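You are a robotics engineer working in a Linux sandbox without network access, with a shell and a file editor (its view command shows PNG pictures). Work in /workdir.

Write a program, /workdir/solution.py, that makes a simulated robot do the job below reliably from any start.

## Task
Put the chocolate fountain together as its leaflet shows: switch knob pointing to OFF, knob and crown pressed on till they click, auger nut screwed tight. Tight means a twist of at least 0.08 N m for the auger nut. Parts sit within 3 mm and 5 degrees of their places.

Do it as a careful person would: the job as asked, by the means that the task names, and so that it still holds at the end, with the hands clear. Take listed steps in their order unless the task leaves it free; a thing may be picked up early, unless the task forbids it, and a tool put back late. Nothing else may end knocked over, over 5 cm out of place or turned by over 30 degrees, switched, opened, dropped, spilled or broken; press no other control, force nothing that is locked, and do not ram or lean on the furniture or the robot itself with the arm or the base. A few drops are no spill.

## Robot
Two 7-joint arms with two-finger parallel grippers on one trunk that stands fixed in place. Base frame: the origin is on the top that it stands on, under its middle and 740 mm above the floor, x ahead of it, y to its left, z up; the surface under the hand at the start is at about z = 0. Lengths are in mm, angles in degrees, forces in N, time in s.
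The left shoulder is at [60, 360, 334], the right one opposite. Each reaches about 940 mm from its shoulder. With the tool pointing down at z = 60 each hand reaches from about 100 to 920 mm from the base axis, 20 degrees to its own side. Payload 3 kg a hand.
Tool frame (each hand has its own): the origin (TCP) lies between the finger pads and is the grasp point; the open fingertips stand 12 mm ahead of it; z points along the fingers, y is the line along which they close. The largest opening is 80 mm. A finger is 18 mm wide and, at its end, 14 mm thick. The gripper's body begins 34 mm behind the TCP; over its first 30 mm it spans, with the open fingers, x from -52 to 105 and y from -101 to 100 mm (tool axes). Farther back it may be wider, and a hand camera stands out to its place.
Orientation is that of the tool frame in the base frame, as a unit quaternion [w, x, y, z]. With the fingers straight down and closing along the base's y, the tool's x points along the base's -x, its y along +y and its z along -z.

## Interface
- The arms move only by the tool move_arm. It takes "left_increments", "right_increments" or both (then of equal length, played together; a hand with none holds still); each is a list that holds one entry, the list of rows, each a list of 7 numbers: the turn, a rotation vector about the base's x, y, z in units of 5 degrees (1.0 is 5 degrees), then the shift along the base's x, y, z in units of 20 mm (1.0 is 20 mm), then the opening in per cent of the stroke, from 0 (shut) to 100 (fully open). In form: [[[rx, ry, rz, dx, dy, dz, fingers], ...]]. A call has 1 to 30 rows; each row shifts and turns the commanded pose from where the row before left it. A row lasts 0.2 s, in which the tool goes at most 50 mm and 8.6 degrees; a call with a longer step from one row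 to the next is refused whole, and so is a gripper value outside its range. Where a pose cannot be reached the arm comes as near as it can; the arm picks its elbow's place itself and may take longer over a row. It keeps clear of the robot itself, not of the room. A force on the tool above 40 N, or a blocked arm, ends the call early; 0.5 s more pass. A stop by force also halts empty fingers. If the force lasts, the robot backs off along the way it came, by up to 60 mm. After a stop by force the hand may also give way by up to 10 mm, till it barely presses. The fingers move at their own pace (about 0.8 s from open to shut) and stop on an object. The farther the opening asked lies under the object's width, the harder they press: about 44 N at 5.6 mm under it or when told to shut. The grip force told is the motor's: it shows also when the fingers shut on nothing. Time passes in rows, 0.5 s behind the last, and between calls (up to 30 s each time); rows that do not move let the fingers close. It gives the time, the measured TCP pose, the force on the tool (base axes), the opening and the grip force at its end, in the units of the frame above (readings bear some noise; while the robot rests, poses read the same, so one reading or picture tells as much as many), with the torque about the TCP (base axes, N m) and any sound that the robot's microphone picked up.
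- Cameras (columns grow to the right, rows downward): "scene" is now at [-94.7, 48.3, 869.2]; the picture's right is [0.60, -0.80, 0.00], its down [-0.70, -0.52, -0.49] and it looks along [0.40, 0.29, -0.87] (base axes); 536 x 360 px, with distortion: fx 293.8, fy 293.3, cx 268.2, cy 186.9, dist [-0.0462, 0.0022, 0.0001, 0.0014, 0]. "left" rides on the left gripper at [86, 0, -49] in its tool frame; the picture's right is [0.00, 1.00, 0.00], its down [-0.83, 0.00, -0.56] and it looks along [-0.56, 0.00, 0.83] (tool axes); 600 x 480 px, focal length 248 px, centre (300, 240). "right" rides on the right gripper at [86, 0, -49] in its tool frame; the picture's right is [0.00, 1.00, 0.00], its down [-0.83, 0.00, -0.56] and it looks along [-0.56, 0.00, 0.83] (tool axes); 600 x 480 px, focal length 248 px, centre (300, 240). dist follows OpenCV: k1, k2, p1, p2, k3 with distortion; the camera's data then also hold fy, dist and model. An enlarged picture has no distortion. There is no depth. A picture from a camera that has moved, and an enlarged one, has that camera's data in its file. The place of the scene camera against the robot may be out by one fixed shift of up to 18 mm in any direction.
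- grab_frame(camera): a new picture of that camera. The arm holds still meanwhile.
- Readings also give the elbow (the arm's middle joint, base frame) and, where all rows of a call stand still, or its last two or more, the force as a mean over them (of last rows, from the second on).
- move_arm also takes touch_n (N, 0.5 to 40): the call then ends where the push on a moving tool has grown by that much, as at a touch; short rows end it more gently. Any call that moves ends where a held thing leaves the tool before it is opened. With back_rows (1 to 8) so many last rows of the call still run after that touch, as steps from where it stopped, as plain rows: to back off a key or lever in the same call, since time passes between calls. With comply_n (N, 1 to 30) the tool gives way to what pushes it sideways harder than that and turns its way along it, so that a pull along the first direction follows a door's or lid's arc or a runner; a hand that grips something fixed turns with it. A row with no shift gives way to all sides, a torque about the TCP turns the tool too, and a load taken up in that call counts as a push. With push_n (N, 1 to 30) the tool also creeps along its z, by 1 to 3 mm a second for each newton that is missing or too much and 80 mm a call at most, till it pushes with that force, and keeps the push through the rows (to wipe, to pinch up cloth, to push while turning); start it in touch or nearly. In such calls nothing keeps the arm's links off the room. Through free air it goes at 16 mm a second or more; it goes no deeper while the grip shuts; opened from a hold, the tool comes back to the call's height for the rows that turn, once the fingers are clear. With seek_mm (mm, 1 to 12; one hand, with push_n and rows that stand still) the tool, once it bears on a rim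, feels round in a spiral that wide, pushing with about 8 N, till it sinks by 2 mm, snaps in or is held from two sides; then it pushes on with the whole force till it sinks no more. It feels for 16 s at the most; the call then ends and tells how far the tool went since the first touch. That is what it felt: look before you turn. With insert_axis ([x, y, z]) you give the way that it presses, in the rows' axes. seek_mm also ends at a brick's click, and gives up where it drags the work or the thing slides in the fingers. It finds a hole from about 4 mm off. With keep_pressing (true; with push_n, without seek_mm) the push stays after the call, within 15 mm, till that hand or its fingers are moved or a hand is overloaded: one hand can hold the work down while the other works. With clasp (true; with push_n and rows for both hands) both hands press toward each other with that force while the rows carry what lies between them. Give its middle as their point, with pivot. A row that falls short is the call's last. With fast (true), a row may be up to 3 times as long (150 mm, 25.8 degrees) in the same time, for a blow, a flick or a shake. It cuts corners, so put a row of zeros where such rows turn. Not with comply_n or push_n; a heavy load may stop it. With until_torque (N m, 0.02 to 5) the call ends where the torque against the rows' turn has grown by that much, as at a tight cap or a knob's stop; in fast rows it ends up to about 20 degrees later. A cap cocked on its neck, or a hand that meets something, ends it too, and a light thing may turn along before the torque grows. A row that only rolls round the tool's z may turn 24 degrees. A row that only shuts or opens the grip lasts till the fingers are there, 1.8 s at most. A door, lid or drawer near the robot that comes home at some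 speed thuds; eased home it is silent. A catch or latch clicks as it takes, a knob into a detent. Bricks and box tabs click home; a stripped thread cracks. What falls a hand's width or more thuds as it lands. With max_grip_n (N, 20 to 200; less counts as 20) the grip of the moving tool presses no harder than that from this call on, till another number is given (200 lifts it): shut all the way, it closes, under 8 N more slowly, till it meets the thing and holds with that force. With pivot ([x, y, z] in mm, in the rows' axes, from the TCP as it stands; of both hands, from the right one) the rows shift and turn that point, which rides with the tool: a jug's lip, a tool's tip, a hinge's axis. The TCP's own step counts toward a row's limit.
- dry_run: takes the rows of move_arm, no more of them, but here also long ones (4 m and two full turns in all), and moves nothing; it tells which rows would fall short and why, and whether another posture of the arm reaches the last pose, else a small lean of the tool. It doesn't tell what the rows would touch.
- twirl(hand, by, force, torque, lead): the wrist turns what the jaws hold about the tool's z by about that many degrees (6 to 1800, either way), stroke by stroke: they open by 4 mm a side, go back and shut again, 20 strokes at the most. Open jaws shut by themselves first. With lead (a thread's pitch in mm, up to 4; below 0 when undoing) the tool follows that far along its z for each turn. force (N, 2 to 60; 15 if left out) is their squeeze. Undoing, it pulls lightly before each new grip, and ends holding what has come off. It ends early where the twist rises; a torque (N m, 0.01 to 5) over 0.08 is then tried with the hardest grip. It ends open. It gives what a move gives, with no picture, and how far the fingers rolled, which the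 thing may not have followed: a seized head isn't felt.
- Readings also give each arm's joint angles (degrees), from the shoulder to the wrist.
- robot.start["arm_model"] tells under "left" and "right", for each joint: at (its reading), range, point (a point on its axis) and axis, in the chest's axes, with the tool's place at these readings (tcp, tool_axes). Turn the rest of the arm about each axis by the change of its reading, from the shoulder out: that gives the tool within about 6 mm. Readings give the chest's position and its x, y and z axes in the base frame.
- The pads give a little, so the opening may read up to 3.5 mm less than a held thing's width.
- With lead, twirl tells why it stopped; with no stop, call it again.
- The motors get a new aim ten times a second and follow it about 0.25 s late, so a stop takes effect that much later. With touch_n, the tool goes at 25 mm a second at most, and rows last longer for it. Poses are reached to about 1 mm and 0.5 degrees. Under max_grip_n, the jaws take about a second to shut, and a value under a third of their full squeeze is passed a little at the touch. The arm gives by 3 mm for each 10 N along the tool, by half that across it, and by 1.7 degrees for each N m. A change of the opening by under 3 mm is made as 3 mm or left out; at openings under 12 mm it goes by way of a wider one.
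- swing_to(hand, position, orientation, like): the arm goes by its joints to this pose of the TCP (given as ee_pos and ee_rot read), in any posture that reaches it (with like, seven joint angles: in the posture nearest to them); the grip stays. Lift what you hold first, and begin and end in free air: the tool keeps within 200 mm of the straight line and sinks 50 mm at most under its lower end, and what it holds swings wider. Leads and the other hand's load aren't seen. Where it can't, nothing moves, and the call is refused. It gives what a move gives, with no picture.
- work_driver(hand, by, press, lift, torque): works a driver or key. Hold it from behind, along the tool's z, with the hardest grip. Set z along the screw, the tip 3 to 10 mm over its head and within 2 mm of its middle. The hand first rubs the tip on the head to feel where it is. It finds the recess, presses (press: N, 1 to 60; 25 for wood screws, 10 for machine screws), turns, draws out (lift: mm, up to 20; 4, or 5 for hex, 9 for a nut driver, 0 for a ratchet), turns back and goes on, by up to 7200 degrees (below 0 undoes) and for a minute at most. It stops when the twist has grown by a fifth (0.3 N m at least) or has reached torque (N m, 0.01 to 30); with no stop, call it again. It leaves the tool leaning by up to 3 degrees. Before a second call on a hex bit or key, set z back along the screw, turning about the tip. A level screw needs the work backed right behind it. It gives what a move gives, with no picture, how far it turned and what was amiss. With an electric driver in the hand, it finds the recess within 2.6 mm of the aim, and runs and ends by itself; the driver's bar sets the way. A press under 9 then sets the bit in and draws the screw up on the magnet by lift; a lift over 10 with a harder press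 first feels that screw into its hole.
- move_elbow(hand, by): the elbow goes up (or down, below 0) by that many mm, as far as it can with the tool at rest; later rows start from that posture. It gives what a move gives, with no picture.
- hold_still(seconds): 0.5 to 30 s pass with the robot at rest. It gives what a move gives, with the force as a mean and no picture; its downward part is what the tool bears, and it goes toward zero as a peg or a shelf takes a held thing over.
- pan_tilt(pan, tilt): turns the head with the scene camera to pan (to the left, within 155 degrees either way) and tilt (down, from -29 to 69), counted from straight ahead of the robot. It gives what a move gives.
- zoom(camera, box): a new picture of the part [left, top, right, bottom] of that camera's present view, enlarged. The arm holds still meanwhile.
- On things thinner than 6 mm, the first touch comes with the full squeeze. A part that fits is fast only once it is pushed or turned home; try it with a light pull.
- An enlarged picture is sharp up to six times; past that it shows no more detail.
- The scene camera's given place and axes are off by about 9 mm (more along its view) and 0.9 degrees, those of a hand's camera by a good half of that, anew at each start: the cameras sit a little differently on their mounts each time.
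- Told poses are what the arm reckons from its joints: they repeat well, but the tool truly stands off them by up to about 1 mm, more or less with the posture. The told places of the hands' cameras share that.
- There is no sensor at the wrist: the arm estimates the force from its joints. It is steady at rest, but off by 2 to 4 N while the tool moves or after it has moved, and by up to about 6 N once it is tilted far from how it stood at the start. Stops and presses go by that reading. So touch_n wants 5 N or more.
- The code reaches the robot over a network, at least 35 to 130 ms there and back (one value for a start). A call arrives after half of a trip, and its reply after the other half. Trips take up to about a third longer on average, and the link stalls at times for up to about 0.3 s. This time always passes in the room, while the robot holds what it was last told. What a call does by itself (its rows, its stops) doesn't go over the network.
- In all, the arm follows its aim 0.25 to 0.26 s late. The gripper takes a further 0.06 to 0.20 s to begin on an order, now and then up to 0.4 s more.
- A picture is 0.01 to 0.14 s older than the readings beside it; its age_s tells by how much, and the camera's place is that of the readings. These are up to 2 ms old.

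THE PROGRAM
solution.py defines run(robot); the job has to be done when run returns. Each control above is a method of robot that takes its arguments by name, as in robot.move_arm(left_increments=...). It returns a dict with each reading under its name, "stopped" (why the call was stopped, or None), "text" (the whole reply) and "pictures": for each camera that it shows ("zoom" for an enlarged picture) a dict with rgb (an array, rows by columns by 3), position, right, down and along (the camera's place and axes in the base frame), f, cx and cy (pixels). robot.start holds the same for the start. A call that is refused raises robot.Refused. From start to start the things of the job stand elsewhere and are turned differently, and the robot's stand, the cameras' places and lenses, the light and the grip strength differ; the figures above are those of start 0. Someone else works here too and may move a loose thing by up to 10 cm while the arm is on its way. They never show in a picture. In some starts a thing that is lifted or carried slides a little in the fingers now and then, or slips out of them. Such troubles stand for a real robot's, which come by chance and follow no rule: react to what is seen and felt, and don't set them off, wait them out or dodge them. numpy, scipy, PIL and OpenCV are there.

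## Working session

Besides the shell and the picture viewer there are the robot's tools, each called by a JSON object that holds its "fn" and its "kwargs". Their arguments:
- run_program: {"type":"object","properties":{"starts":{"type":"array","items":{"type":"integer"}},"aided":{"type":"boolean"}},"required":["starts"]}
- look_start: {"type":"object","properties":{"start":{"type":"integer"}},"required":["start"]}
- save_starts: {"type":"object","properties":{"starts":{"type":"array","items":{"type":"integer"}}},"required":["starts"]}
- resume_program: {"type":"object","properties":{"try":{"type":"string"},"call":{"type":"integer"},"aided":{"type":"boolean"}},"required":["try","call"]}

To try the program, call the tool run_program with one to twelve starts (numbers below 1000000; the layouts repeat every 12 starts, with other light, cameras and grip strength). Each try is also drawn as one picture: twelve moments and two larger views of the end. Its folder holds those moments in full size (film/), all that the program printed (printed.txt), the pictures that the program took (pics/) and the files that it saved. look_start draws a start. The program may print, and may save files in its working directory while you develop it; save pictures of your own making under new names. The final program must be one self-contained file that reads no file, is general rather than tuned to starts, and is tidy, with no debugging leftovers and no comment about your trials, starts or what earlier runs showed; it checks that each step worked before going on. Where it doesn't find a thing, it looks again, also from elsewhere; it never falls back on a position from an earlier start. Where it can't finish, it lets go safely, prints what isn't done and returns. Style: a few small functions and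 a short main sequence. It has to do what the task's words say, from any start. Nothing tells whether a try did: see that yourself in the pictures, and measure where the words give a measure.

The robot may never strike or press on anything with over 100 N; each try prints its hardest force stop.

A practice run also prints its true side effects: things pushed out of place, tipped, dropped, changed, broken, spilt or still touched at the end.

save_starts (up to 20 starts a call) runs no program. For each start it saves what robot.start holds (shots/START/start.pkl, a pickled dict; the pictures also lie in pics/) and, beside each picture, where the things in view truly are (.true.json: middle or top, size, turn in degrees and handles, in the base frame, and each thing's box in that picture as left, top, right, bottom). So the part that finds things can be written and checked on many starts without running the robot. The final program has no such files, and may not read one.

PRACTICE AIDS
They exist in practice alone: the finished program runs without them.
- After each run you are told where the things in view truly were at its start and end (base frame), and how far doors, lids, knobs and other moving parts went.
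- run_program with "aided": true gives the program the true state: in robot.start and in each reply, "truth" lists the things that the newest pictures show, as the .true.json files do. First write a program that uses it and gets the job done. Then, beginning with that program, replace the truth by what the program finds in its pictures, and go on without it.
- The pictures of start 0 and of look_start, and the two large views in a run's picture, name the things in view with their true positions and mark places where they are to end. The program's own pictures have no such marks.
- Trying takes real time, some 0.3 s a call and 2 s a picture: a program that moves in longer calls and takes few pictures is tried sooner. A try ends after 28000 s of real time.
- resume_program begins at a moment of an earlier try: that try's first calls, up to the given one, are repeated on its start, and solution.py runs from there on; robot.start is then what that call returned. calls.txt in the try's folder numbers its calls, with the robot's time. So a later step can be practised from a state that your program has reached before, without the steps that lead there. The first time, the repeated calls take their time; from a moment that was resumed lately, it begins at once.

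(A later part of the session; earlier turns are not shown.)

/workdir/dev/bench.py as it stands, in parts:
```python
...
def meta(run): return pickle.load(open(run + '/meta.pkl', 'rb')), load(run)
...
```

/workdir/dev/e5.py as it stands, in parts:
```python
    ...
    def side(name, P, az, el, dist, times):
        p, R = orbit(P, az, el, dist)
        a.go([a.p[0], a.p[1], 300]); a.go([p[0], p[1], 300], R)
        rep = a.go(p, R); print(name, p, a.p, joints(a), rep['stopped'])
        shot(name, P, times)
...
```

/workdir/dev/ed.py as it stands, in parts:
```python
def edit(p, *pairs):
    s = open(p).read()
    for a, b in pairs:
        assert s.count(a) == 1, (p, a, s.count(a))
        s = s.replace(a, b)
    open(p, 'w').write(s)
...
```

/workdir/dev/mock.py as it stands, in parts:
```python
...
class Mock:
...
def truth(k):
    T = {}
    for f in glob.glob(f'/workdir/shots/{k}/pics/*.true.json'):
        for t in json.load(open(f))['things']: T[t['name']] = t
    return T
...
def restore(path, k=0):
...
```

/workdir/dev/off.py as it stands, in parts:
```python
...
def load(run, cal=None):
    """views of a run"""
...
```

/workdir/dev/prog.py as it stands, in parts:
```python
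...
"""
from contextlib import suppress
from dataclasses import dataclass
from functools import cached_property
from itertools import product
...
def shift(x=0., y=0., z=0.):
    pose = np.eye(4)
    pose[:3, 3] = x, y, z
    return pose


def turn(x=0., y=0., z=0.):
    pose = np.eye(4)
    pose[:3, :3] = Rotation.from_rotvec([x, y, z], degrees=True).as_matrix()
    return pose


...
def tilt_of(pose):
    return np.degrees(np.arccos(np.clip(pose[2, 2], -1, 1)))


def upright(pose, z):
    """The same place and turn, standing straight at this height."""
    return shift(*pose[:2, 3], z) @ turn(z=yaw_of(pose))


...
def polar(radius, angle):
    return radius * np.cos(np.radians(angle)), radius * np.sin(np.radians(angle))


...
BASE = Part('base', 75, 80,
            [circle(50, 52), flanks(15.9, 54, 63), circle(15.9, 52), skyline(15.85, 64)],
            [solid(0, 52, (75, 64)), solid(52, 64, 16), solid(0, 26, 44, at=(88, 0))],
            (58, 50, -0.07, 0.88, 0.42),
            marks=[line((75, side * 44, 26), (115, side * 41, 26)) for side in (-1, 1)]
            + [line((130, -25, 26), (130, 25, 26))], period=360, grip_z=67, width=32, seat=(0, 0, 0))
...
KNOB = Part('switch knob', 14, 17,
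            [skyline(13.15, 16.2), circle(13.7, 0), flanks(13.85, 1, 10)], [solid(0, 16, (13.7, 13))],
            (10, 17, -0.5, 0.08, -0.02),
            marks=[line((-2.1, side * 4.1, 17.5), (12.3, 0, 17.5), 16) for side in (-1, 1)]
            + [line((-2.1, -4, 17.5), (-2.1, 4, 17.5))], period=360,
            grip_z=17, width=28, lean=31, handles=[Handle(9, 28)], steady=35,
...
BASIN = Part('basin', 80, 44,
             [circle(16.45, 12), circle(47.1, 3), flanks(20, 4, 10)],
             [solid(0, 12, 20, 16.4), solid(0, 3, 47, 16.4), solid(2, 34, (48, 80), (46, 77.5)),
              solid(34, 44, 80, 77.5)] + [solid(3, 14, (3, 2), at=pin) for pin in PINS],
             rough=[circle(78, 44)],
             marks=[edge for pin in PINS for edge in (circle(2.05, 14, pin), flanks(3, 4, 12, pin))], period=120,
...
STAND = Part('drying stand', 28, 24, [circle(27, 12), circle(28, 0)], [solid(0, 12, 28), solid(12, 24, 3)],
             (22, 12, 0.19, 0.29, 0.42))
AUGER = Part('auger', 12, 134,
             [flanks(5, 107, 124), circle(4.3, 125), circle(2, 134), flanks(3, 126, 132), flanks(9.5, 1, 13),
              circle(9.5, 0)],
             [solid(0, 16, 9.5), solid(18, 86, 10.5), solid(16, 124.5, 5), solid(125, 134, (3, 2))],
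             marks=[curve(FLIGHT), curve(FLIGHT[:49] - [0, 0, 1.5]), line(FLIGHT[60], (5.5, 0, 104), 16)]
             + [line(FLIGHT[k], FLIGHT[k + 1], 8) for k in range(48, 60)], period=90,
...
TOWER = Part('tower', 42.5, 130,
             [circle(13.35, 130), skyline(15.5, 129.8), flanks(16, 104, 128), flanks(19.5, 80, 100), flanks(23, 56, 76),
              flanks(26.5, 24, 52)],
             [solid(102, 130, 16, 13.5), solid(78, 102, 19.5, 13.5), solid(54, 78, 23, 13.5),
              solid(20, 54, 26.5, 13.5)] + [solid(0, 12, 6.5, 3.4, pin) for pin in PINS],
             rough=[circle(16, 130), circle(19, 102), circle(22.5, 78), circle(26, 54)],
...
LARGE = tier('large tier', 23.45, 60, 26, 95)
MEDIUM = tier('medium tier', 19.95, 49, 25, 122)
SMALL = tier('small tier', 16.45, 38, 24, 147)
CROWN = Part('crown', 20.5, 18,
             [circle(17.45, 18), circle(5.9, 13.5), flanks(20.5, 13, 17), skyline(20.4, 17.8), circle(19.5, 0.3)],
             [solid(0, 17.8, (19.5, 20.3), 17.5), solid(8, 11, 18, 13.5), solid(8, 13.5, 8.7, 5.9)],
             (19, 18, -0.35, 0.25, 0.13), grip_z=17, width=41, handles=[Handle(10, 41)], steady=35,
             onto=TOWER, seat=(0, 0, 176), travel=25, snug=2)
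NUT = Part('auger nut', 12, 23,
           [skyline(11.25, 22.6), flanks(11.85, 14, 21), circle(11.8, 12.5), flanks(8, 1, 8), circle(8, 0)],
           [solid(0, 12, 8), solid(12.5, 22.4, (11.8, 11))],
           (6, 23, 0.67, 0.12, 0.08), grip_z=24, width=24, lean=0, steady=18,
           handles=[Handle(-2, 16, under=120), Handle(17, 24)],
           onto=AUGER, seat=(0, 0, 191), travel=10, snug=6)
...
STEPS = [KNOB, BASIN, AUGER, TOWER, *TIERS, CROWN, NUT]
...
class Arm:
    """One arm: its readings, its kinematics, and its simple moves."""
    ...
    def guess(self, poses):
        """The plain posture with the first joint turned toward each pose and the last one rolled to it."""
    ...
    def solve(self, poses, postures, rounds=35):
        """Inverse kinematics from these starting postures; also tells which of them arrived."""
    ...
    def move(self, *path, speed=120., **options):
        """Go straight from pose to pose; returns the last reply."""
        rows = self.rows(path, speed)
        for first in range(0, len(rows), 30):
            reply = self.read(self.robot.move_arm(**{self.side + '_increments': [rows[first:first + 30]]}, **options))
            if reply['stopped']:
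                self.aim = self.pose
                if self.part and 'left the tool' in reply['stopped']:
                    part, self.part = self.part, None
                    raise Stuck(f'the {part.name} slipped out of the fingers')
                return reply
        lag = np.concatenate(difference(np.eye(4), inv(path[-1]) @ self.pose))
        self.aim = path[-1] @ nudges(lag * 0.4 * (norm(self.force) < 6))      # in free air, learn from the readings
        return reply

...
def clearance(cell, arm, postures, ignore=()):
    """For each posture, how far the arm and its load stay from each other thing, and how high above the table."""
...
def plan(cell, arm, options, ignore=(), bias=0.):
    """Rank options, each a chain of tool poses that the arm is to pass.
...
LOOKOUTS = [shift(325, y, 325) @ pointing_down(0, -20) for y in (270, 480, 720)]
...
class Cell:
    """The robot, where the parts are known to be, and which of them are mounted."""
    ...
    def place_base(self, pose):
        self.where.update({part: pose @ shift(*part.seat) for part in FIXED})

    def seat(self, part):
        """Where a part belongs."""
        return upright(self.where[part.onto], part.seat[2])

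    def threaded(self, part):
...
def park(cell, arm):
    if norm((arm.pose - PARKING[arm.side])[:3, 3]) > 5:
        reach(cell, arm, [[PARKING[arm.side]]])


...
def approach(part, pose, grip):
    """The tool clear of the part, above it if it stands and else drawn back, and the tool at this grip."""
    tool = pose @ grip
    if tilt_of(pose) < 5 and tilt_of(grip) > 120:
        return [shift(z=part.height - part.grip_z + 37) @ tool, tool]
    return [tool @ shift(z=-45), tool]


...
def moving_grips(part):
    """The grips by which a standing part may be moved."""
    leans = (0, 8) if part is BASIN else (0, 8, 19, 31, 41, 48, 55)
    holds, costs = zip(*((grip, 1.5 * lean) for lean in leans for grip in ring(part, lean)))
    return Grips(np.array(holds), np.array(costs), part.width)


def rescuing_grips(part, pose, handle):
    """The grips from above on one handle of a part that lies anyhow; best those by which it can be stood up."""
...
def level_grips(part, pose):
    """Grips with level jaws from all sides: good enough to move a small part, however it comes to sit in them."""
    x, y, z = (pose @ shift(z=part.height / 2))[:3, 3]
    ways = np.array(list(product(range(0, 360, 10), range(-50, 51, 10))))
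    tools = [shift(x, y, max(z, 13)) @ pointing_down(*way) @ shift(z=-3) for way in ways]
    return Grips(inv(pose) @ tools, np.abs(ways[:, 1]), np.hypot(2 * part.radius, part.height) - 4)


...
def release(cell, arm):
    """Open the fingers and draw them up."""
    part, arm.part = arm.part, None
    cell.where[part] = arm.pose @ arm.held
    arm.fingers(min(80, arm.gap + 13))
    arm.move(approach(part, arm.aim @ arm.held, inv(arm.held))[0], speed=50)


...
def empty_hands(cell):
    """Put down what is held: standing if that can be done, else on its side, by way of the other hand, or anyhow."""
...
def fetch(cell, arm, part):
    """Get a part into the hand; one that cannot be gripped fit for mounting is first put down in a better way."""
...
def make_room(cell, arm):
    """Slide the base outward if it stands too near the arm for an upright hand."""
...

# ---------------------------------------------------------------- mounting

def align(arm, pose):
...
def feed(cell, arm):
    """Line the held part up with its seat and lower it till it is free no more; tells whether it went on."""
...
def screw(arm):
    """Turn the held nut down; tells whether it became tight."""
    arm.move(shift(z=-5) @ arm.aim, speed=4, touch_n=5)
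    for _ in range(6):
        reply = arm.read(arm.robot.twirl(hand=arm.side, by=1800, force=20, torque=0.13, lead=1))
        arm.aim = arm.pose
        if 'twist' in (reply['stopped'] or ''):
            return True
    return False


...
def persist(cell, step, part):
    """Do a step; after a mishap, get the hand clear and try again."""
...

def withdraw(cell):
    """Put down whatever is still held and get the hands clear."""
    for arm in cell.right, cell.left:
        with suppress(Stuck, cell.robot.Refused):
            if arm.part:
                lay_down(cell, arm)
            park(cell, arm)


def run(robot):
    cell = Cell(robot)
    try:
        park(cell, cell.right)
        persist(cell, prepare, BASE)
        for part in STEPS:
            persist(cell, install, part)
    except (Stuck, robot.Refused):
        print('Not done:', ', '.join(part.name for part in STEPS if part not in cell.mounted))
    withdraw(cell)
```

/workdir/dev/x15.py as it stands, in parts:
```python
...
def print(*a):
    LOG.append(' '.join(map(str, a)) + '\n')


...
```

```bash
cd /workdir; grep -h "twirl stopped" runs/*/log.txt | sed 's/.*twirl stopped=//; s/ z=.*//' | sort | uniq -c; cd dev; cat > t58.py <<'E'
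from t31 import *
NAMES=['leaf','neigh','table','trunk']+[f'ped{i}' for i in range(6)]
r,c=restore('/workdir/runs/060_start150/ck_crown_done.pkl',6); r.verbose=False; r.state['stopped']=None; arm=c.left; part=NUT
pose=c.where[part]; print(pose[:3,3], c.where[BASE][:3,3])
names=NAMES+[p.name for p in c.where if p is not part]+['own','other']
for g in [moving_grips(part)]+[rescuing_grips(part,pose,h) for h in part.handles]+[level_grips(part,pose)]:
    arm.opening=g.width+12
    if not len(g.holds): print('   no holds'); continue
    tools=pose@g.holds
    q,ok0=arm.solve(tools,arm.guess(tools),25); ok=ok0&(np.abs(q[:,[2,4]])<[30,70]).all(1)
    gaps=clearance(c,arm,q,[part])[0]; m=np.where(ok0,gaps.min(1),-99); b=np.argsort(-m)[:6]
    print('   w',g.width,'holds',len(tools),'ik',ok0.sum(),ok.sum(),'clear',(m>2).sum(),'with approach',len(plan(c,arm,[approach(part,pose,h) for h in g.holds],[part])))
    for i in b: print('      ',round(float(m[i]),1),names[gaps[i].argmin()],'lean',round(180-tilt_of(tools[i])),'dir',np.degrees(np.arctan2(*-tools[i][1::-1,2])).round(),q[i].round(), sorted(zip(gaps[i].round().tolist(),names))[:3])
E
export OMP_NUM_THREADS=1 OPENBLAS_NUM_THREADS=1; python3 t58.py; python3 -c "
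import pickle; s=pickle.load(open('/workdir/shots/0/start.pkl','rb')); print(s['arm_model']['left']['range'])"
```

```text
    124 None
      2 the grip shut on nothing
      9 the jaws are shut, and hold nothing
     69 the twist at the wrist rose to the torque asked for
[169.9 430.4   0. ] [357.9 510.6   0. ]
   w 24 holds 276 ik 151 53 clear 0 with approach 0
       -1.0 ped0 lean 41 dir -18.0 [-87.  26.  58. 171. -64.  56.  22.] [(-1.0, 'ped0'), (0.0, 'ped1'), (1.0, 'basin')]
       -1.2 ped0 lean 55 dir 90.0 [-41.  20. -15. 166.  40.  54.  -9.] [(-1.0, 'basin'), (-1.0, 'ped0'), (5.0, 'switch knob')]
       -1.9 ped1 lean 41 dir -12.0 [-83.  22.  53. 171. -57.  52.  20.] [(-2.0, 'ped1'), (2.0, 'ped0'), (5.0, 'basin')]
       -2.8 basin lean 41 dir 84.0 [ 23.  26. -58. 171.  65.  57. -22.] [(-3.0, 'basin'), (-2.0, 'ped0'), (0.0, 'ped1')]
       -3.5 basin lean 41 dir 72.0 [ 14.  19. -49. 171.  52.  49. -19.] [(-4.0, 'basin'), (-3.0, 'ped1'), (4.0, 'ped0')]
       -3.5 ped1 lean 41 dir -6.0 [-79.  19.  48. 171. -51.  48.  18.] [(-4.0, 'ped1'), (5.0, 'ped0'), (6.0, 'basin')]
   no holds
   w 24 holds 380 ik 166 70 clear 0 with approach 0
       -3.9 ped0 lean 52 dir 90.0 [-41.  20. -13. 167.  42.  50. -10.] [(-4.0, 'ped0'), (0.0, 'basin'), (1.0, 'switch knob')]
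       -4.2 basin lean 45 dir -0.0 [-29.  15.   6. 170. -26.  41.   5.] [(-4.0, 'basin'), (1.0, 'ped1'), (7.0, 'medium tier')]
       -4.3 ped0 lean 38 dir -18.0 [-103.   39.   63.  171.  -78.   67.   27.] [(-4.0, 'ped0'), (-3.0, 'ped1'), (5.0, 'basin')]
       -6.4 basin lean 45 dir 72.0 [-36.  15.  -8. 170.  32.  41.  -7.] [(-6.0, 'basin'), (2.0, 'ped1'), (4.0, 'ped0')]
       -7.9 basin lean 45 dir -18.0 [-21.  15.   5. 171. -39.  41.   7.] [(-8.0, 'basin'), (-0.0, 'ped0'), (4.0, 'ped1')]
       -8.0 ped1 lean 37 dir 72.0 [ 29.  27. -56. 171.  65.  52. -26.] [(-8.0, 'ped1'), (-0.0, 'basin'), (4.0, 'ped0')]
   w 29.241540277189323 holds 396 ik 129 42 clear 0 with approach 0
       -3.1 basin lean 40 dir 80.0 [  2.  20. -39. 171.  58.  46. -19.] [(-3.0, 'basin'), (-2.0, 'ped1'), (-1.0, 'ped0')]
       -3.9 ped1 lean 40 dir -10.0 [-64.  19.  35. 171. -53.  43.  18.] [(-4.0, 'ped1'), (-1.0, 'basin'), (1.0, 'ped0')]
       -5.3 ped0 lean 40 dir -20.0 [-73.  22.  45. 171. -64.  49.  21.] [(-5.0, 'ped0'), (-1.0, 'basin'), (-0.0, 'ped1')]
       -5.5 ped1 lean 40 dir 70.0 [ -4.  18. -32. 171.  48.  42. -17.] [(-5.0, 'ped1'), (-2.0, 'basin'), (2.0, 'ped0')]
       -5.5 ped0 lean 50 dir 90.0 [-49.  19.  -5. 168.  41.  45.  -8.] [(-6.0, 'ped0'), (0.0, 'switch knob'), (1.0, 'basin')]
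       -6.3 basin lean 50 dir 80.0 [-38.  20. -11. 167.  37.  47.  -9.] [(-6.0, 'basin'), (-1.0, 'ped0'), (5.0, 'table')]
[[-164.0, 164.0], [-99.0, 99.0], [-164.0, 164.0], [6.0, 174.0], [-164.0, 164.0], [-33.0, 179.0], [-209.0, 119.0]]
```

View /workdir/runs/060_start150/film.png

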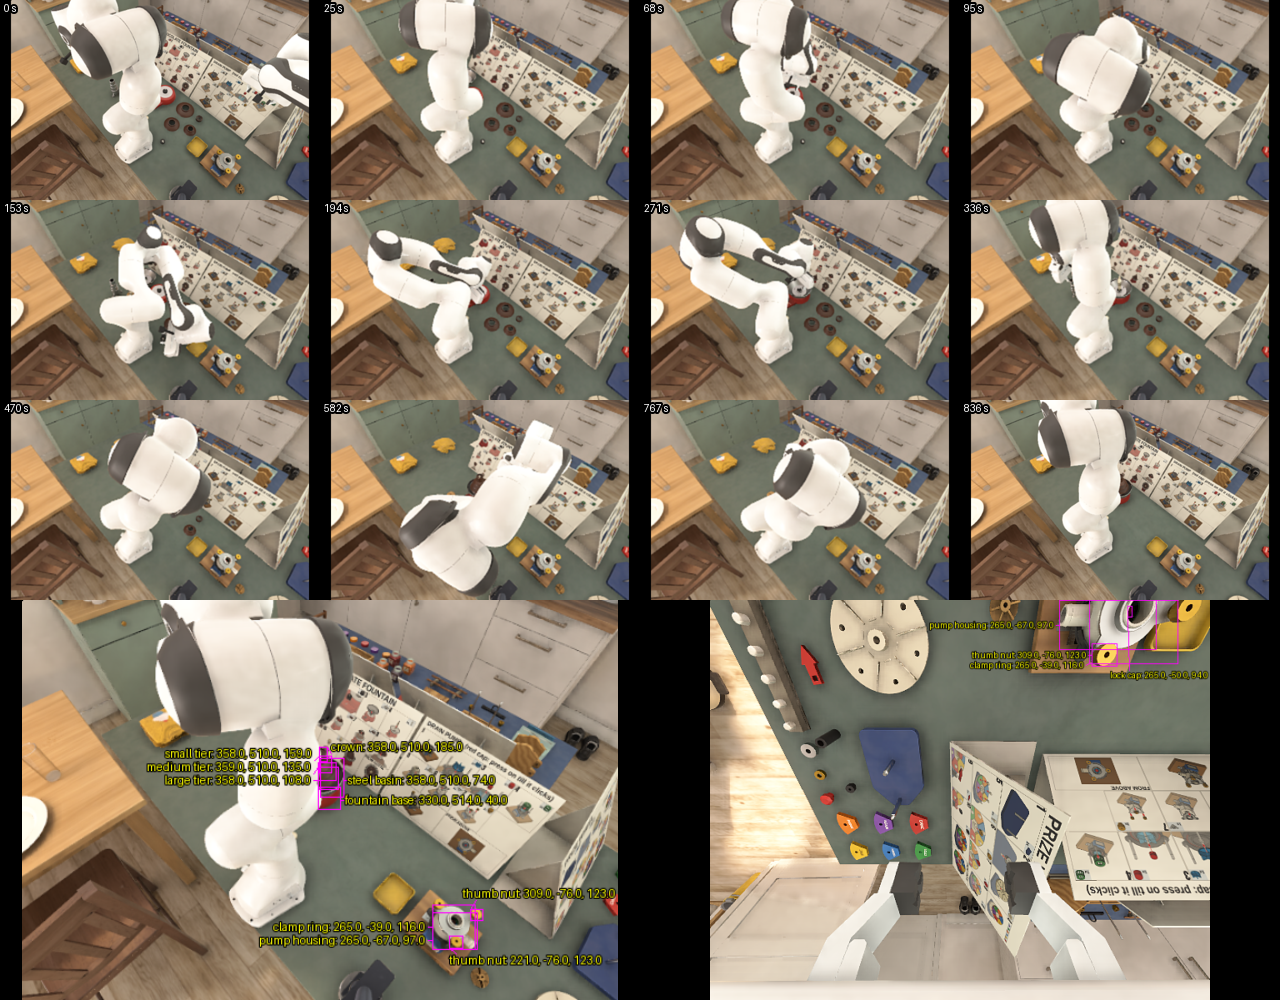

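```bash
cd /workdir; for f in runs/0{40,41,42,50,51,60}*/log.txt runs/04[3-9]*/log.txt runs/052*/log.txt; do grep -B1 "Trouble: the .* is not where" $f 2>/dev/null | grep -v "^--" | paste - - | sed "s|^|$(dirname $f | cut -d/ -f2) |" | awk '{print}' | sed -E 's/fit#[0-9]+ //; s/at \[.*share/share/' | cut -c1-150; done | head -70
```

```text
040_start48 [15] t=22.7 base share 0.17 (1.8s)	Trouble: the base is not where it was expected.
040_start48 [62] t=166.1 base share 0.00 (0.2s)	Trouble: the base is not where it was expected.
040_start56 [15] t=22.7 base share 0.27 (2.0s)	Trouble: the base is not where it was expected.
041_start61 [487] t=1054.9 auger share 0.08 (0.4s)	Trouble: the auger is not where it was expected.
041_start65 [200] t=310.4 tower share 0.28 (0.6s)	Trouble: the tower is not where it was expected.
041_start67 [107] t=182.4 switch knob share 0.37 (0.3s)	Trouble: the switch knob is not where it was expected.
042_start68 [310] t=671.8 auger share 0.21 (0.3s)	Trouble: the auger is not where it was expected.
042_start68 [382] t=882.3 auger share 0.17 (0.6s)	Trouble: the auger is not where it was expected.
042_start68 [515] t=1296.9 auger share 0.23 (0.8s)	Trouble: the auger is not where it was expected.
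042_start69 [164] t=238.1 tower share 0.11 (1.9s)	Trouble: the tower is not where it was expected.
042_start76 [176] t=283.7 basin share 0.16 (0.7s)	Trouble: the basin is not where it was expected.
050_start103 [272] t=448.9 small tier share 0.12 (0.4s)	Trouble: the small tier is not where it was expected.
050_start92 [222] t=350.4 large tier share 0.05 (0.2s)	Trouble: the large tier is not where it was expected.
050_start93 [102] t=150.0 basin share 0.14 (0.5s)	Trouble: the basin is not where it was expected.
050_start94 [15] t=21.4 base share 0.22 (0.3s)	Trouble: the base is not where it was expected.
050_start99 [15] t=21.0 base share 0.20 (1.0s)	Trouble: the base is not where it was expected.
051_start104 [15] t=21.1 base share 0.25 (0.7s)	Trouble: the base is not where it was expected.
051_start106 [169] t=242.7 tower share 0.14 (0.6s)	Trouble: the tower is not where it was expected.
051_start107 [203] t=289.1 large tier share 0.05 (0.1s)	Trouble: the large tier is not where it was expected.
051_start108 [347] t=516.1 auger nut share 0.00 (0.1s)	Trouble: the auger nut is not where it was expected.
060_start141 [166] t=221.3 tower share 0.04 (0.7s)	Trouble: the tower is not where it was expected.
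060_start150 [15] t=18.4 base share 0.22 (0.1s)	Trouble: the base is not where it was expected.
048_start72 [375] t=732.3 tower share 0.28 (0.6s)	Trouble: the tower is not where it was expected.
048_start72 [454] t=1004.8 tower share 0.28 (0.6s)	Trouble: the tower is not where it was expected.
048_start72 [533] t=1274.2 tower share 0.28 (0.4s)	Trouble: the tower is not where it was expected.
048_start72 [611] t=1560.6 tower share 0.12 (0.4s)	Trouble: the tower is not where it was expected.
049_start81 [115] t=175.7 basin share 0.19 (0.2s)	Trouble: the basin is not where it was expected.
049_start88 [349] t=763.0 auger share 0.05 (1.3s)	Trouble: the auger is not where it was expected.
049_start88 [428] t=1095.7 auger share 0.08 (0.6s)	Trouble: the auger is not where it was expected.
049_start88 [508] t=1426.7 auger share 0.06 (0.8s)	Trouble: the auger is not where it was expected.
049_start88 [684] t=2091.9 auger share 0.06 (0.9s)	Trouble: the auger is not where it was expected.
052_start119 [526] t=1000.2 crown share 0.09 (0.3s)	Trouble: the crown is not where it was expected.
```

```bash
cd /workdir; cat > /tmp/e.py <<'E'
from ed import *
edit('src/1_geometry.py', ("from contextlib import suppress\n", "from contextlib import suppress\nfrom copy import copy\n"))
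edit('src/5_job.py',
("""        return upright(self.where[part.onto], part.seat[2])
""", """        below = self.where[part.onto] if part.onto in self.mounted else self.where[BASE] @ shift(*part.seat)
        return upright(below, part.seat[2])
"""),
("""# ---------------------------------------------------------------- mounting
""", '''def hemmed_in(cell, arm, part):
    """Whether the fountain, once built up to this part, would leave the hand no good way to it."""
    toward = (cell.where[part] - cell.where[BASE])[:2, 3]
    margin, future = shift(*10 * toward / norm(toward)), copy(cell)
    future.where = cell.where | {other: margin @ cell.seat(other) for other in STEPS[:STEPS.index(part)]}
    arm.fingers(part.width + 12)
    return not plan(future, arm, [approach(part, cell.where[part], grip) for grip in moving_grips(part).holds], [part])


def move_aside(cell, arm, part):
    """Stand a part on a free spot."""
    empty_hands(cell)
    find(cell, arm, part)
    fetch(cell, arm, part)
    empty_hands(cell)


# ---------------------------------------------------------------- mounting
'''),
("""def withdraw(cell):""", '''def keep_in_reach(cell):
    """Before the basin is on, move aside the parts that it would hem in."""
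    for part in STEPS[2:]:
        if BASIN not in cell.mounted and part in cell.where and hemmed_in(cell, cell.left, part):
            with suppress(Stuck):
                persist(cell, move_aside, part)


def withdraw(cell):'''),
("""        for part in STEPS:
            persist(cell, install, part)""", """        for part in STEPS:
            keep_in_reach(cell)
            persist(cell, install, part)"""),
("""        if 'twist' in (reply['stopped'] or ''):
            return True
    return False""", """        if reply['stopped']:
            return 'twist' in reply['stopped']
    return False"""))
E
PYTHONPATH=dev python3 /tmp/e.py; dev/build.sh; cd dev; cat > t59.py <<'E'
# planner-only walk through the job on made-up layouts: python3 t59.py SEED0 N
from mock import *
from prog import *
import prog, os
import importlib.util
names = {'base': 'fountain base', 'basin': 'steel basin'}
def tp(T, part):
    t = T[names.get(part.name, part.name)]; x, y, z = t['centre']
    if part is BASE: return shift(x, y) @ turn(z=t['yaw'] - 90) @ shift(-27.5)
    return shift(x, y, t['foot_top_z'][0]) @ turn(z=t['yaw'] - 90) @ shift(9. * (part is TOWER))
def full_truth(k):
    T = truth(k)
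    m = pickle.load(open('/workdir/runs/' + {0: '009_start0'}.get(k, f'010_start{k + 12}') + '/meta.pkl', 'rb'))
    m = m['meta'] if isinstance(m, dict) else m
    for e in m[:3]:
        t = e.get('truth') or []
        for thing in (t['things'] if isinstance(t, dict) else t): T.setdefault(thing['name'], thing)
    return T
ALL = [full_truth(k) for k in range(12)]
prog.examine = lambda *a, **k: None
prog.check_hold = lambda *a: None
prog.calibrate = lambda cell, arm: cell.place_base(cell.where[BASE])
def fingers(s, o, **k):
    s.gap = s.opening - 13 if o == 0 else o; s.opening = o
Arm.fingers = fingers
_reach = prog.reach
LOG = []
def reach(cell, arm, options, *a, **k):
    i = _reach(cell, arm, options, *a, **k); LOG.append(f'{arm.side[0] * (arm.side == "right")}{180 - tilt_of(arm.pose):.0f}'); return i
prog.reach = reach
def find(cell, arm, part):
    arm.opening = 80; _reach(cell, arm, [[LOOKOUTS[1]]])
    if tilt_of(cell.where[part]) <= part.steady + 1: cell.where[part] = upright(cell.where[part], cell.where[part][2, 3] * (part is AUGER))
prog.find = find
class Bare:
    def off_tint(s, spots, radius, *a):
        return np.where((spots[:, 0] > 20 + radius) & (spots[:, 1] < 920 - radius) & (norm(spots[:, :2] - [255, 100], axis=1) > radius + 50), 0., 1.)[:, None]
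def discs(part, pose):
    if part is BASE: return [(pose[:2, 3], 75), ((pose @ shift(88))[:2, 3], 44)]
    return [(pose[:2, 3], 28 if part is AUGER else part.radius)]
def fits(where, part, pose, gap):
    for p, r in discs(part, pose):
        if p[0] + r > 486 - 6 or norm(p - [60, 360]) - r < 100 or norm(p - [255, 100]) - r < 50 or p[1] - r < 110: return False
        for o, op in where.items():
            if o is not part and any(norm(p - q) < r + s + gap for q, s in discs(o, op)): return False
    return True
def layout(seed):
    rng = np.random.default_rng(seed); where = {}
    for part in (BASE, BASIN, LARGE, MEDIUM, SMALL, TOWER, AUGER, CROWN, KNOB, NUT):
        for _ in range(300):
            pose = shift(*rng.normal(0, 2 if part is BASIN else 12, 2)) @ tp(ALL[rng.integers(12)], part) @ turn(z=rng.normal(0, 2 if part is BASE else 20))
            if fits(where, part, pose, 8): break
        where[part] = pose
    moved = ''
    if rng.uniform() < 0.8:
        part = [BASE, BASE, BASE, *STEPS][rng.integers(12)]
        for _ in range(50):
            pose = shift(*polar(rng.uniform(30, 100), rng.uniform(0, 360))) @ where[part]
            if fits(where, part, pose, 10): where[part] = pose; moved = f'moved {part.name} to {pose[:2, 3].round()}'; break
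    return where, moved
def setup(seed):
    r = Mock(0); r.verbose = False; r.state['stopped'] = None; c = Cell(r); c.views = [Bare()]
    c.where, moved = layout(seed); c.place_base(c.where[BASE]); c.where[STAND] = c.where[AUGER] @ shift(z=-12)
    park(c, c.right); _reach(c, c.left, [[LOOKOUTS[0]]])
    return c, moved
if __name__ == '__main__':
  for seed in range(int(sys.argv[1]), int(sys.argv[1]) + int(sys.argv[2])):
    c, moved = setup(seed); arm = c.left; t0 = time.time(); out = []; b0 = c.where[BASE][:2, 3].copy()
    try:
        part = BASE; make_room(c, arm)
        for part in STEPS:
            for other in STEPS[2:]:
                if BASIN not in c.mounted and hemmed_in(c, arm, other):
                    out.append(f'aside {other.name} {c.where[other][:2, 3].round()}')
                    try: move_aside(c, arm, other)
                    except Stuck as e: out.append('ASIDEFAIL')
            LOG.clear(); at = c.where[part][:2, 3].round()
            find(c, arm, part); fetch(c, arm, part); feed(c, arm); release(c, arm)
            c.where[part] = c.seat(part); c.mounted.append(part)
            if any('r' in l for l in LOG): out.append('right ' + part.name)
        res = 'OK'
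    except Stuck as e:
        res = f'FAIL {part.name} {at if part is not BASE else ""}: {e} {LOG}'
    print(seed, res, 'base', b0.round(), c.where[BASE][:2, 3].round(), moved, out, f'{time.time() - t0:.0f}s', flush=True)
E
export OMP_NUM_THREADS=1 OPENBLAS_NUM_THREADS=1; (timeout 560 python3 t59.py 100 12 > /tmp/a.txt 2>&1 &) ; timeout 560 python3 t59.py 0 12; sleep 5; cat /tmp/a.txt
```

```text
1493 solution.py
0 OK base [386. 473.] [386. 473.] moved crown to [402. 159.] [] 16s
1 OK base [366. 476.] [366. 476.] moved medium tier to [281. 326.] [] 16s
2 OK base [381. 470.] [381. 470.] moved medium tier to [263. 359.] [] 17s
3 OK base [298. 443.] [372. 482.] moved base to [298. 443.] [] 17s
4 OK base [375. 479.] [375. 479.] moved auger nut to [247. 579.] [] 15s
5 OK base [287. 452.] [372. 482.] moved base to [287. 452.] [] 18s
6 OK base [395. 503.] [395. 503.] moved small tier to [329. 170.] [] 17s
7 OK base [381. 483.] [381. 483.] moved small tier to [218. 198.] [] 21s
8 OK base [364. 450.] [364. 450.] moved basin to [334. 705.] [] 17s
9 OK base [363. 481.] [363. 481.] moved auger to [188. 650.] [] 15s
10 OK base [369. 509.] [369. 509.] moved base to [369. 509.] [] 15s
11 OK base [366. 506.] [366. 506.] moved crown to [456. 240.] [] 16s
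100 OK base [348. 470.] [372. 482.] moved tower to [237. 911.] [] 17s
101 OK base [363. 454.] [363. 454.] moved large tier to [397. 247.] [] 15s
102 OK base [392. 492.] [392. 492.] moved switch knob to [176. 289.] [] 16s
103 OK base [357. 455.] [380. 462.] moved medium tier to [202. 208.] [] 18s
104 OK base [391. 481.] [391. 481.] moved auger to [ 74. 602.] [] 15s
105 OK base [343. 486.] [368. 494.] moved tower to [146. 880.] [] 16s
106 OK base [395. 470.] [395. 470.]  [] 17s
107 OK base [383. 457.] [383. 457.] moved auger to [222. 700.] [] 16s
108 OK base [381. 491.] [381. 491.] moved basin to [359. 756.] [] 17s
109 OK base [388. 490.] [388. 490.] moved tower to [177. 785.] [] 17s
110 OK base [388. 468.] [388. 468.]  [] 16s
111 OK base [348. 528.] [348. 528.] moved base to [348. 528.] [] 16s
```

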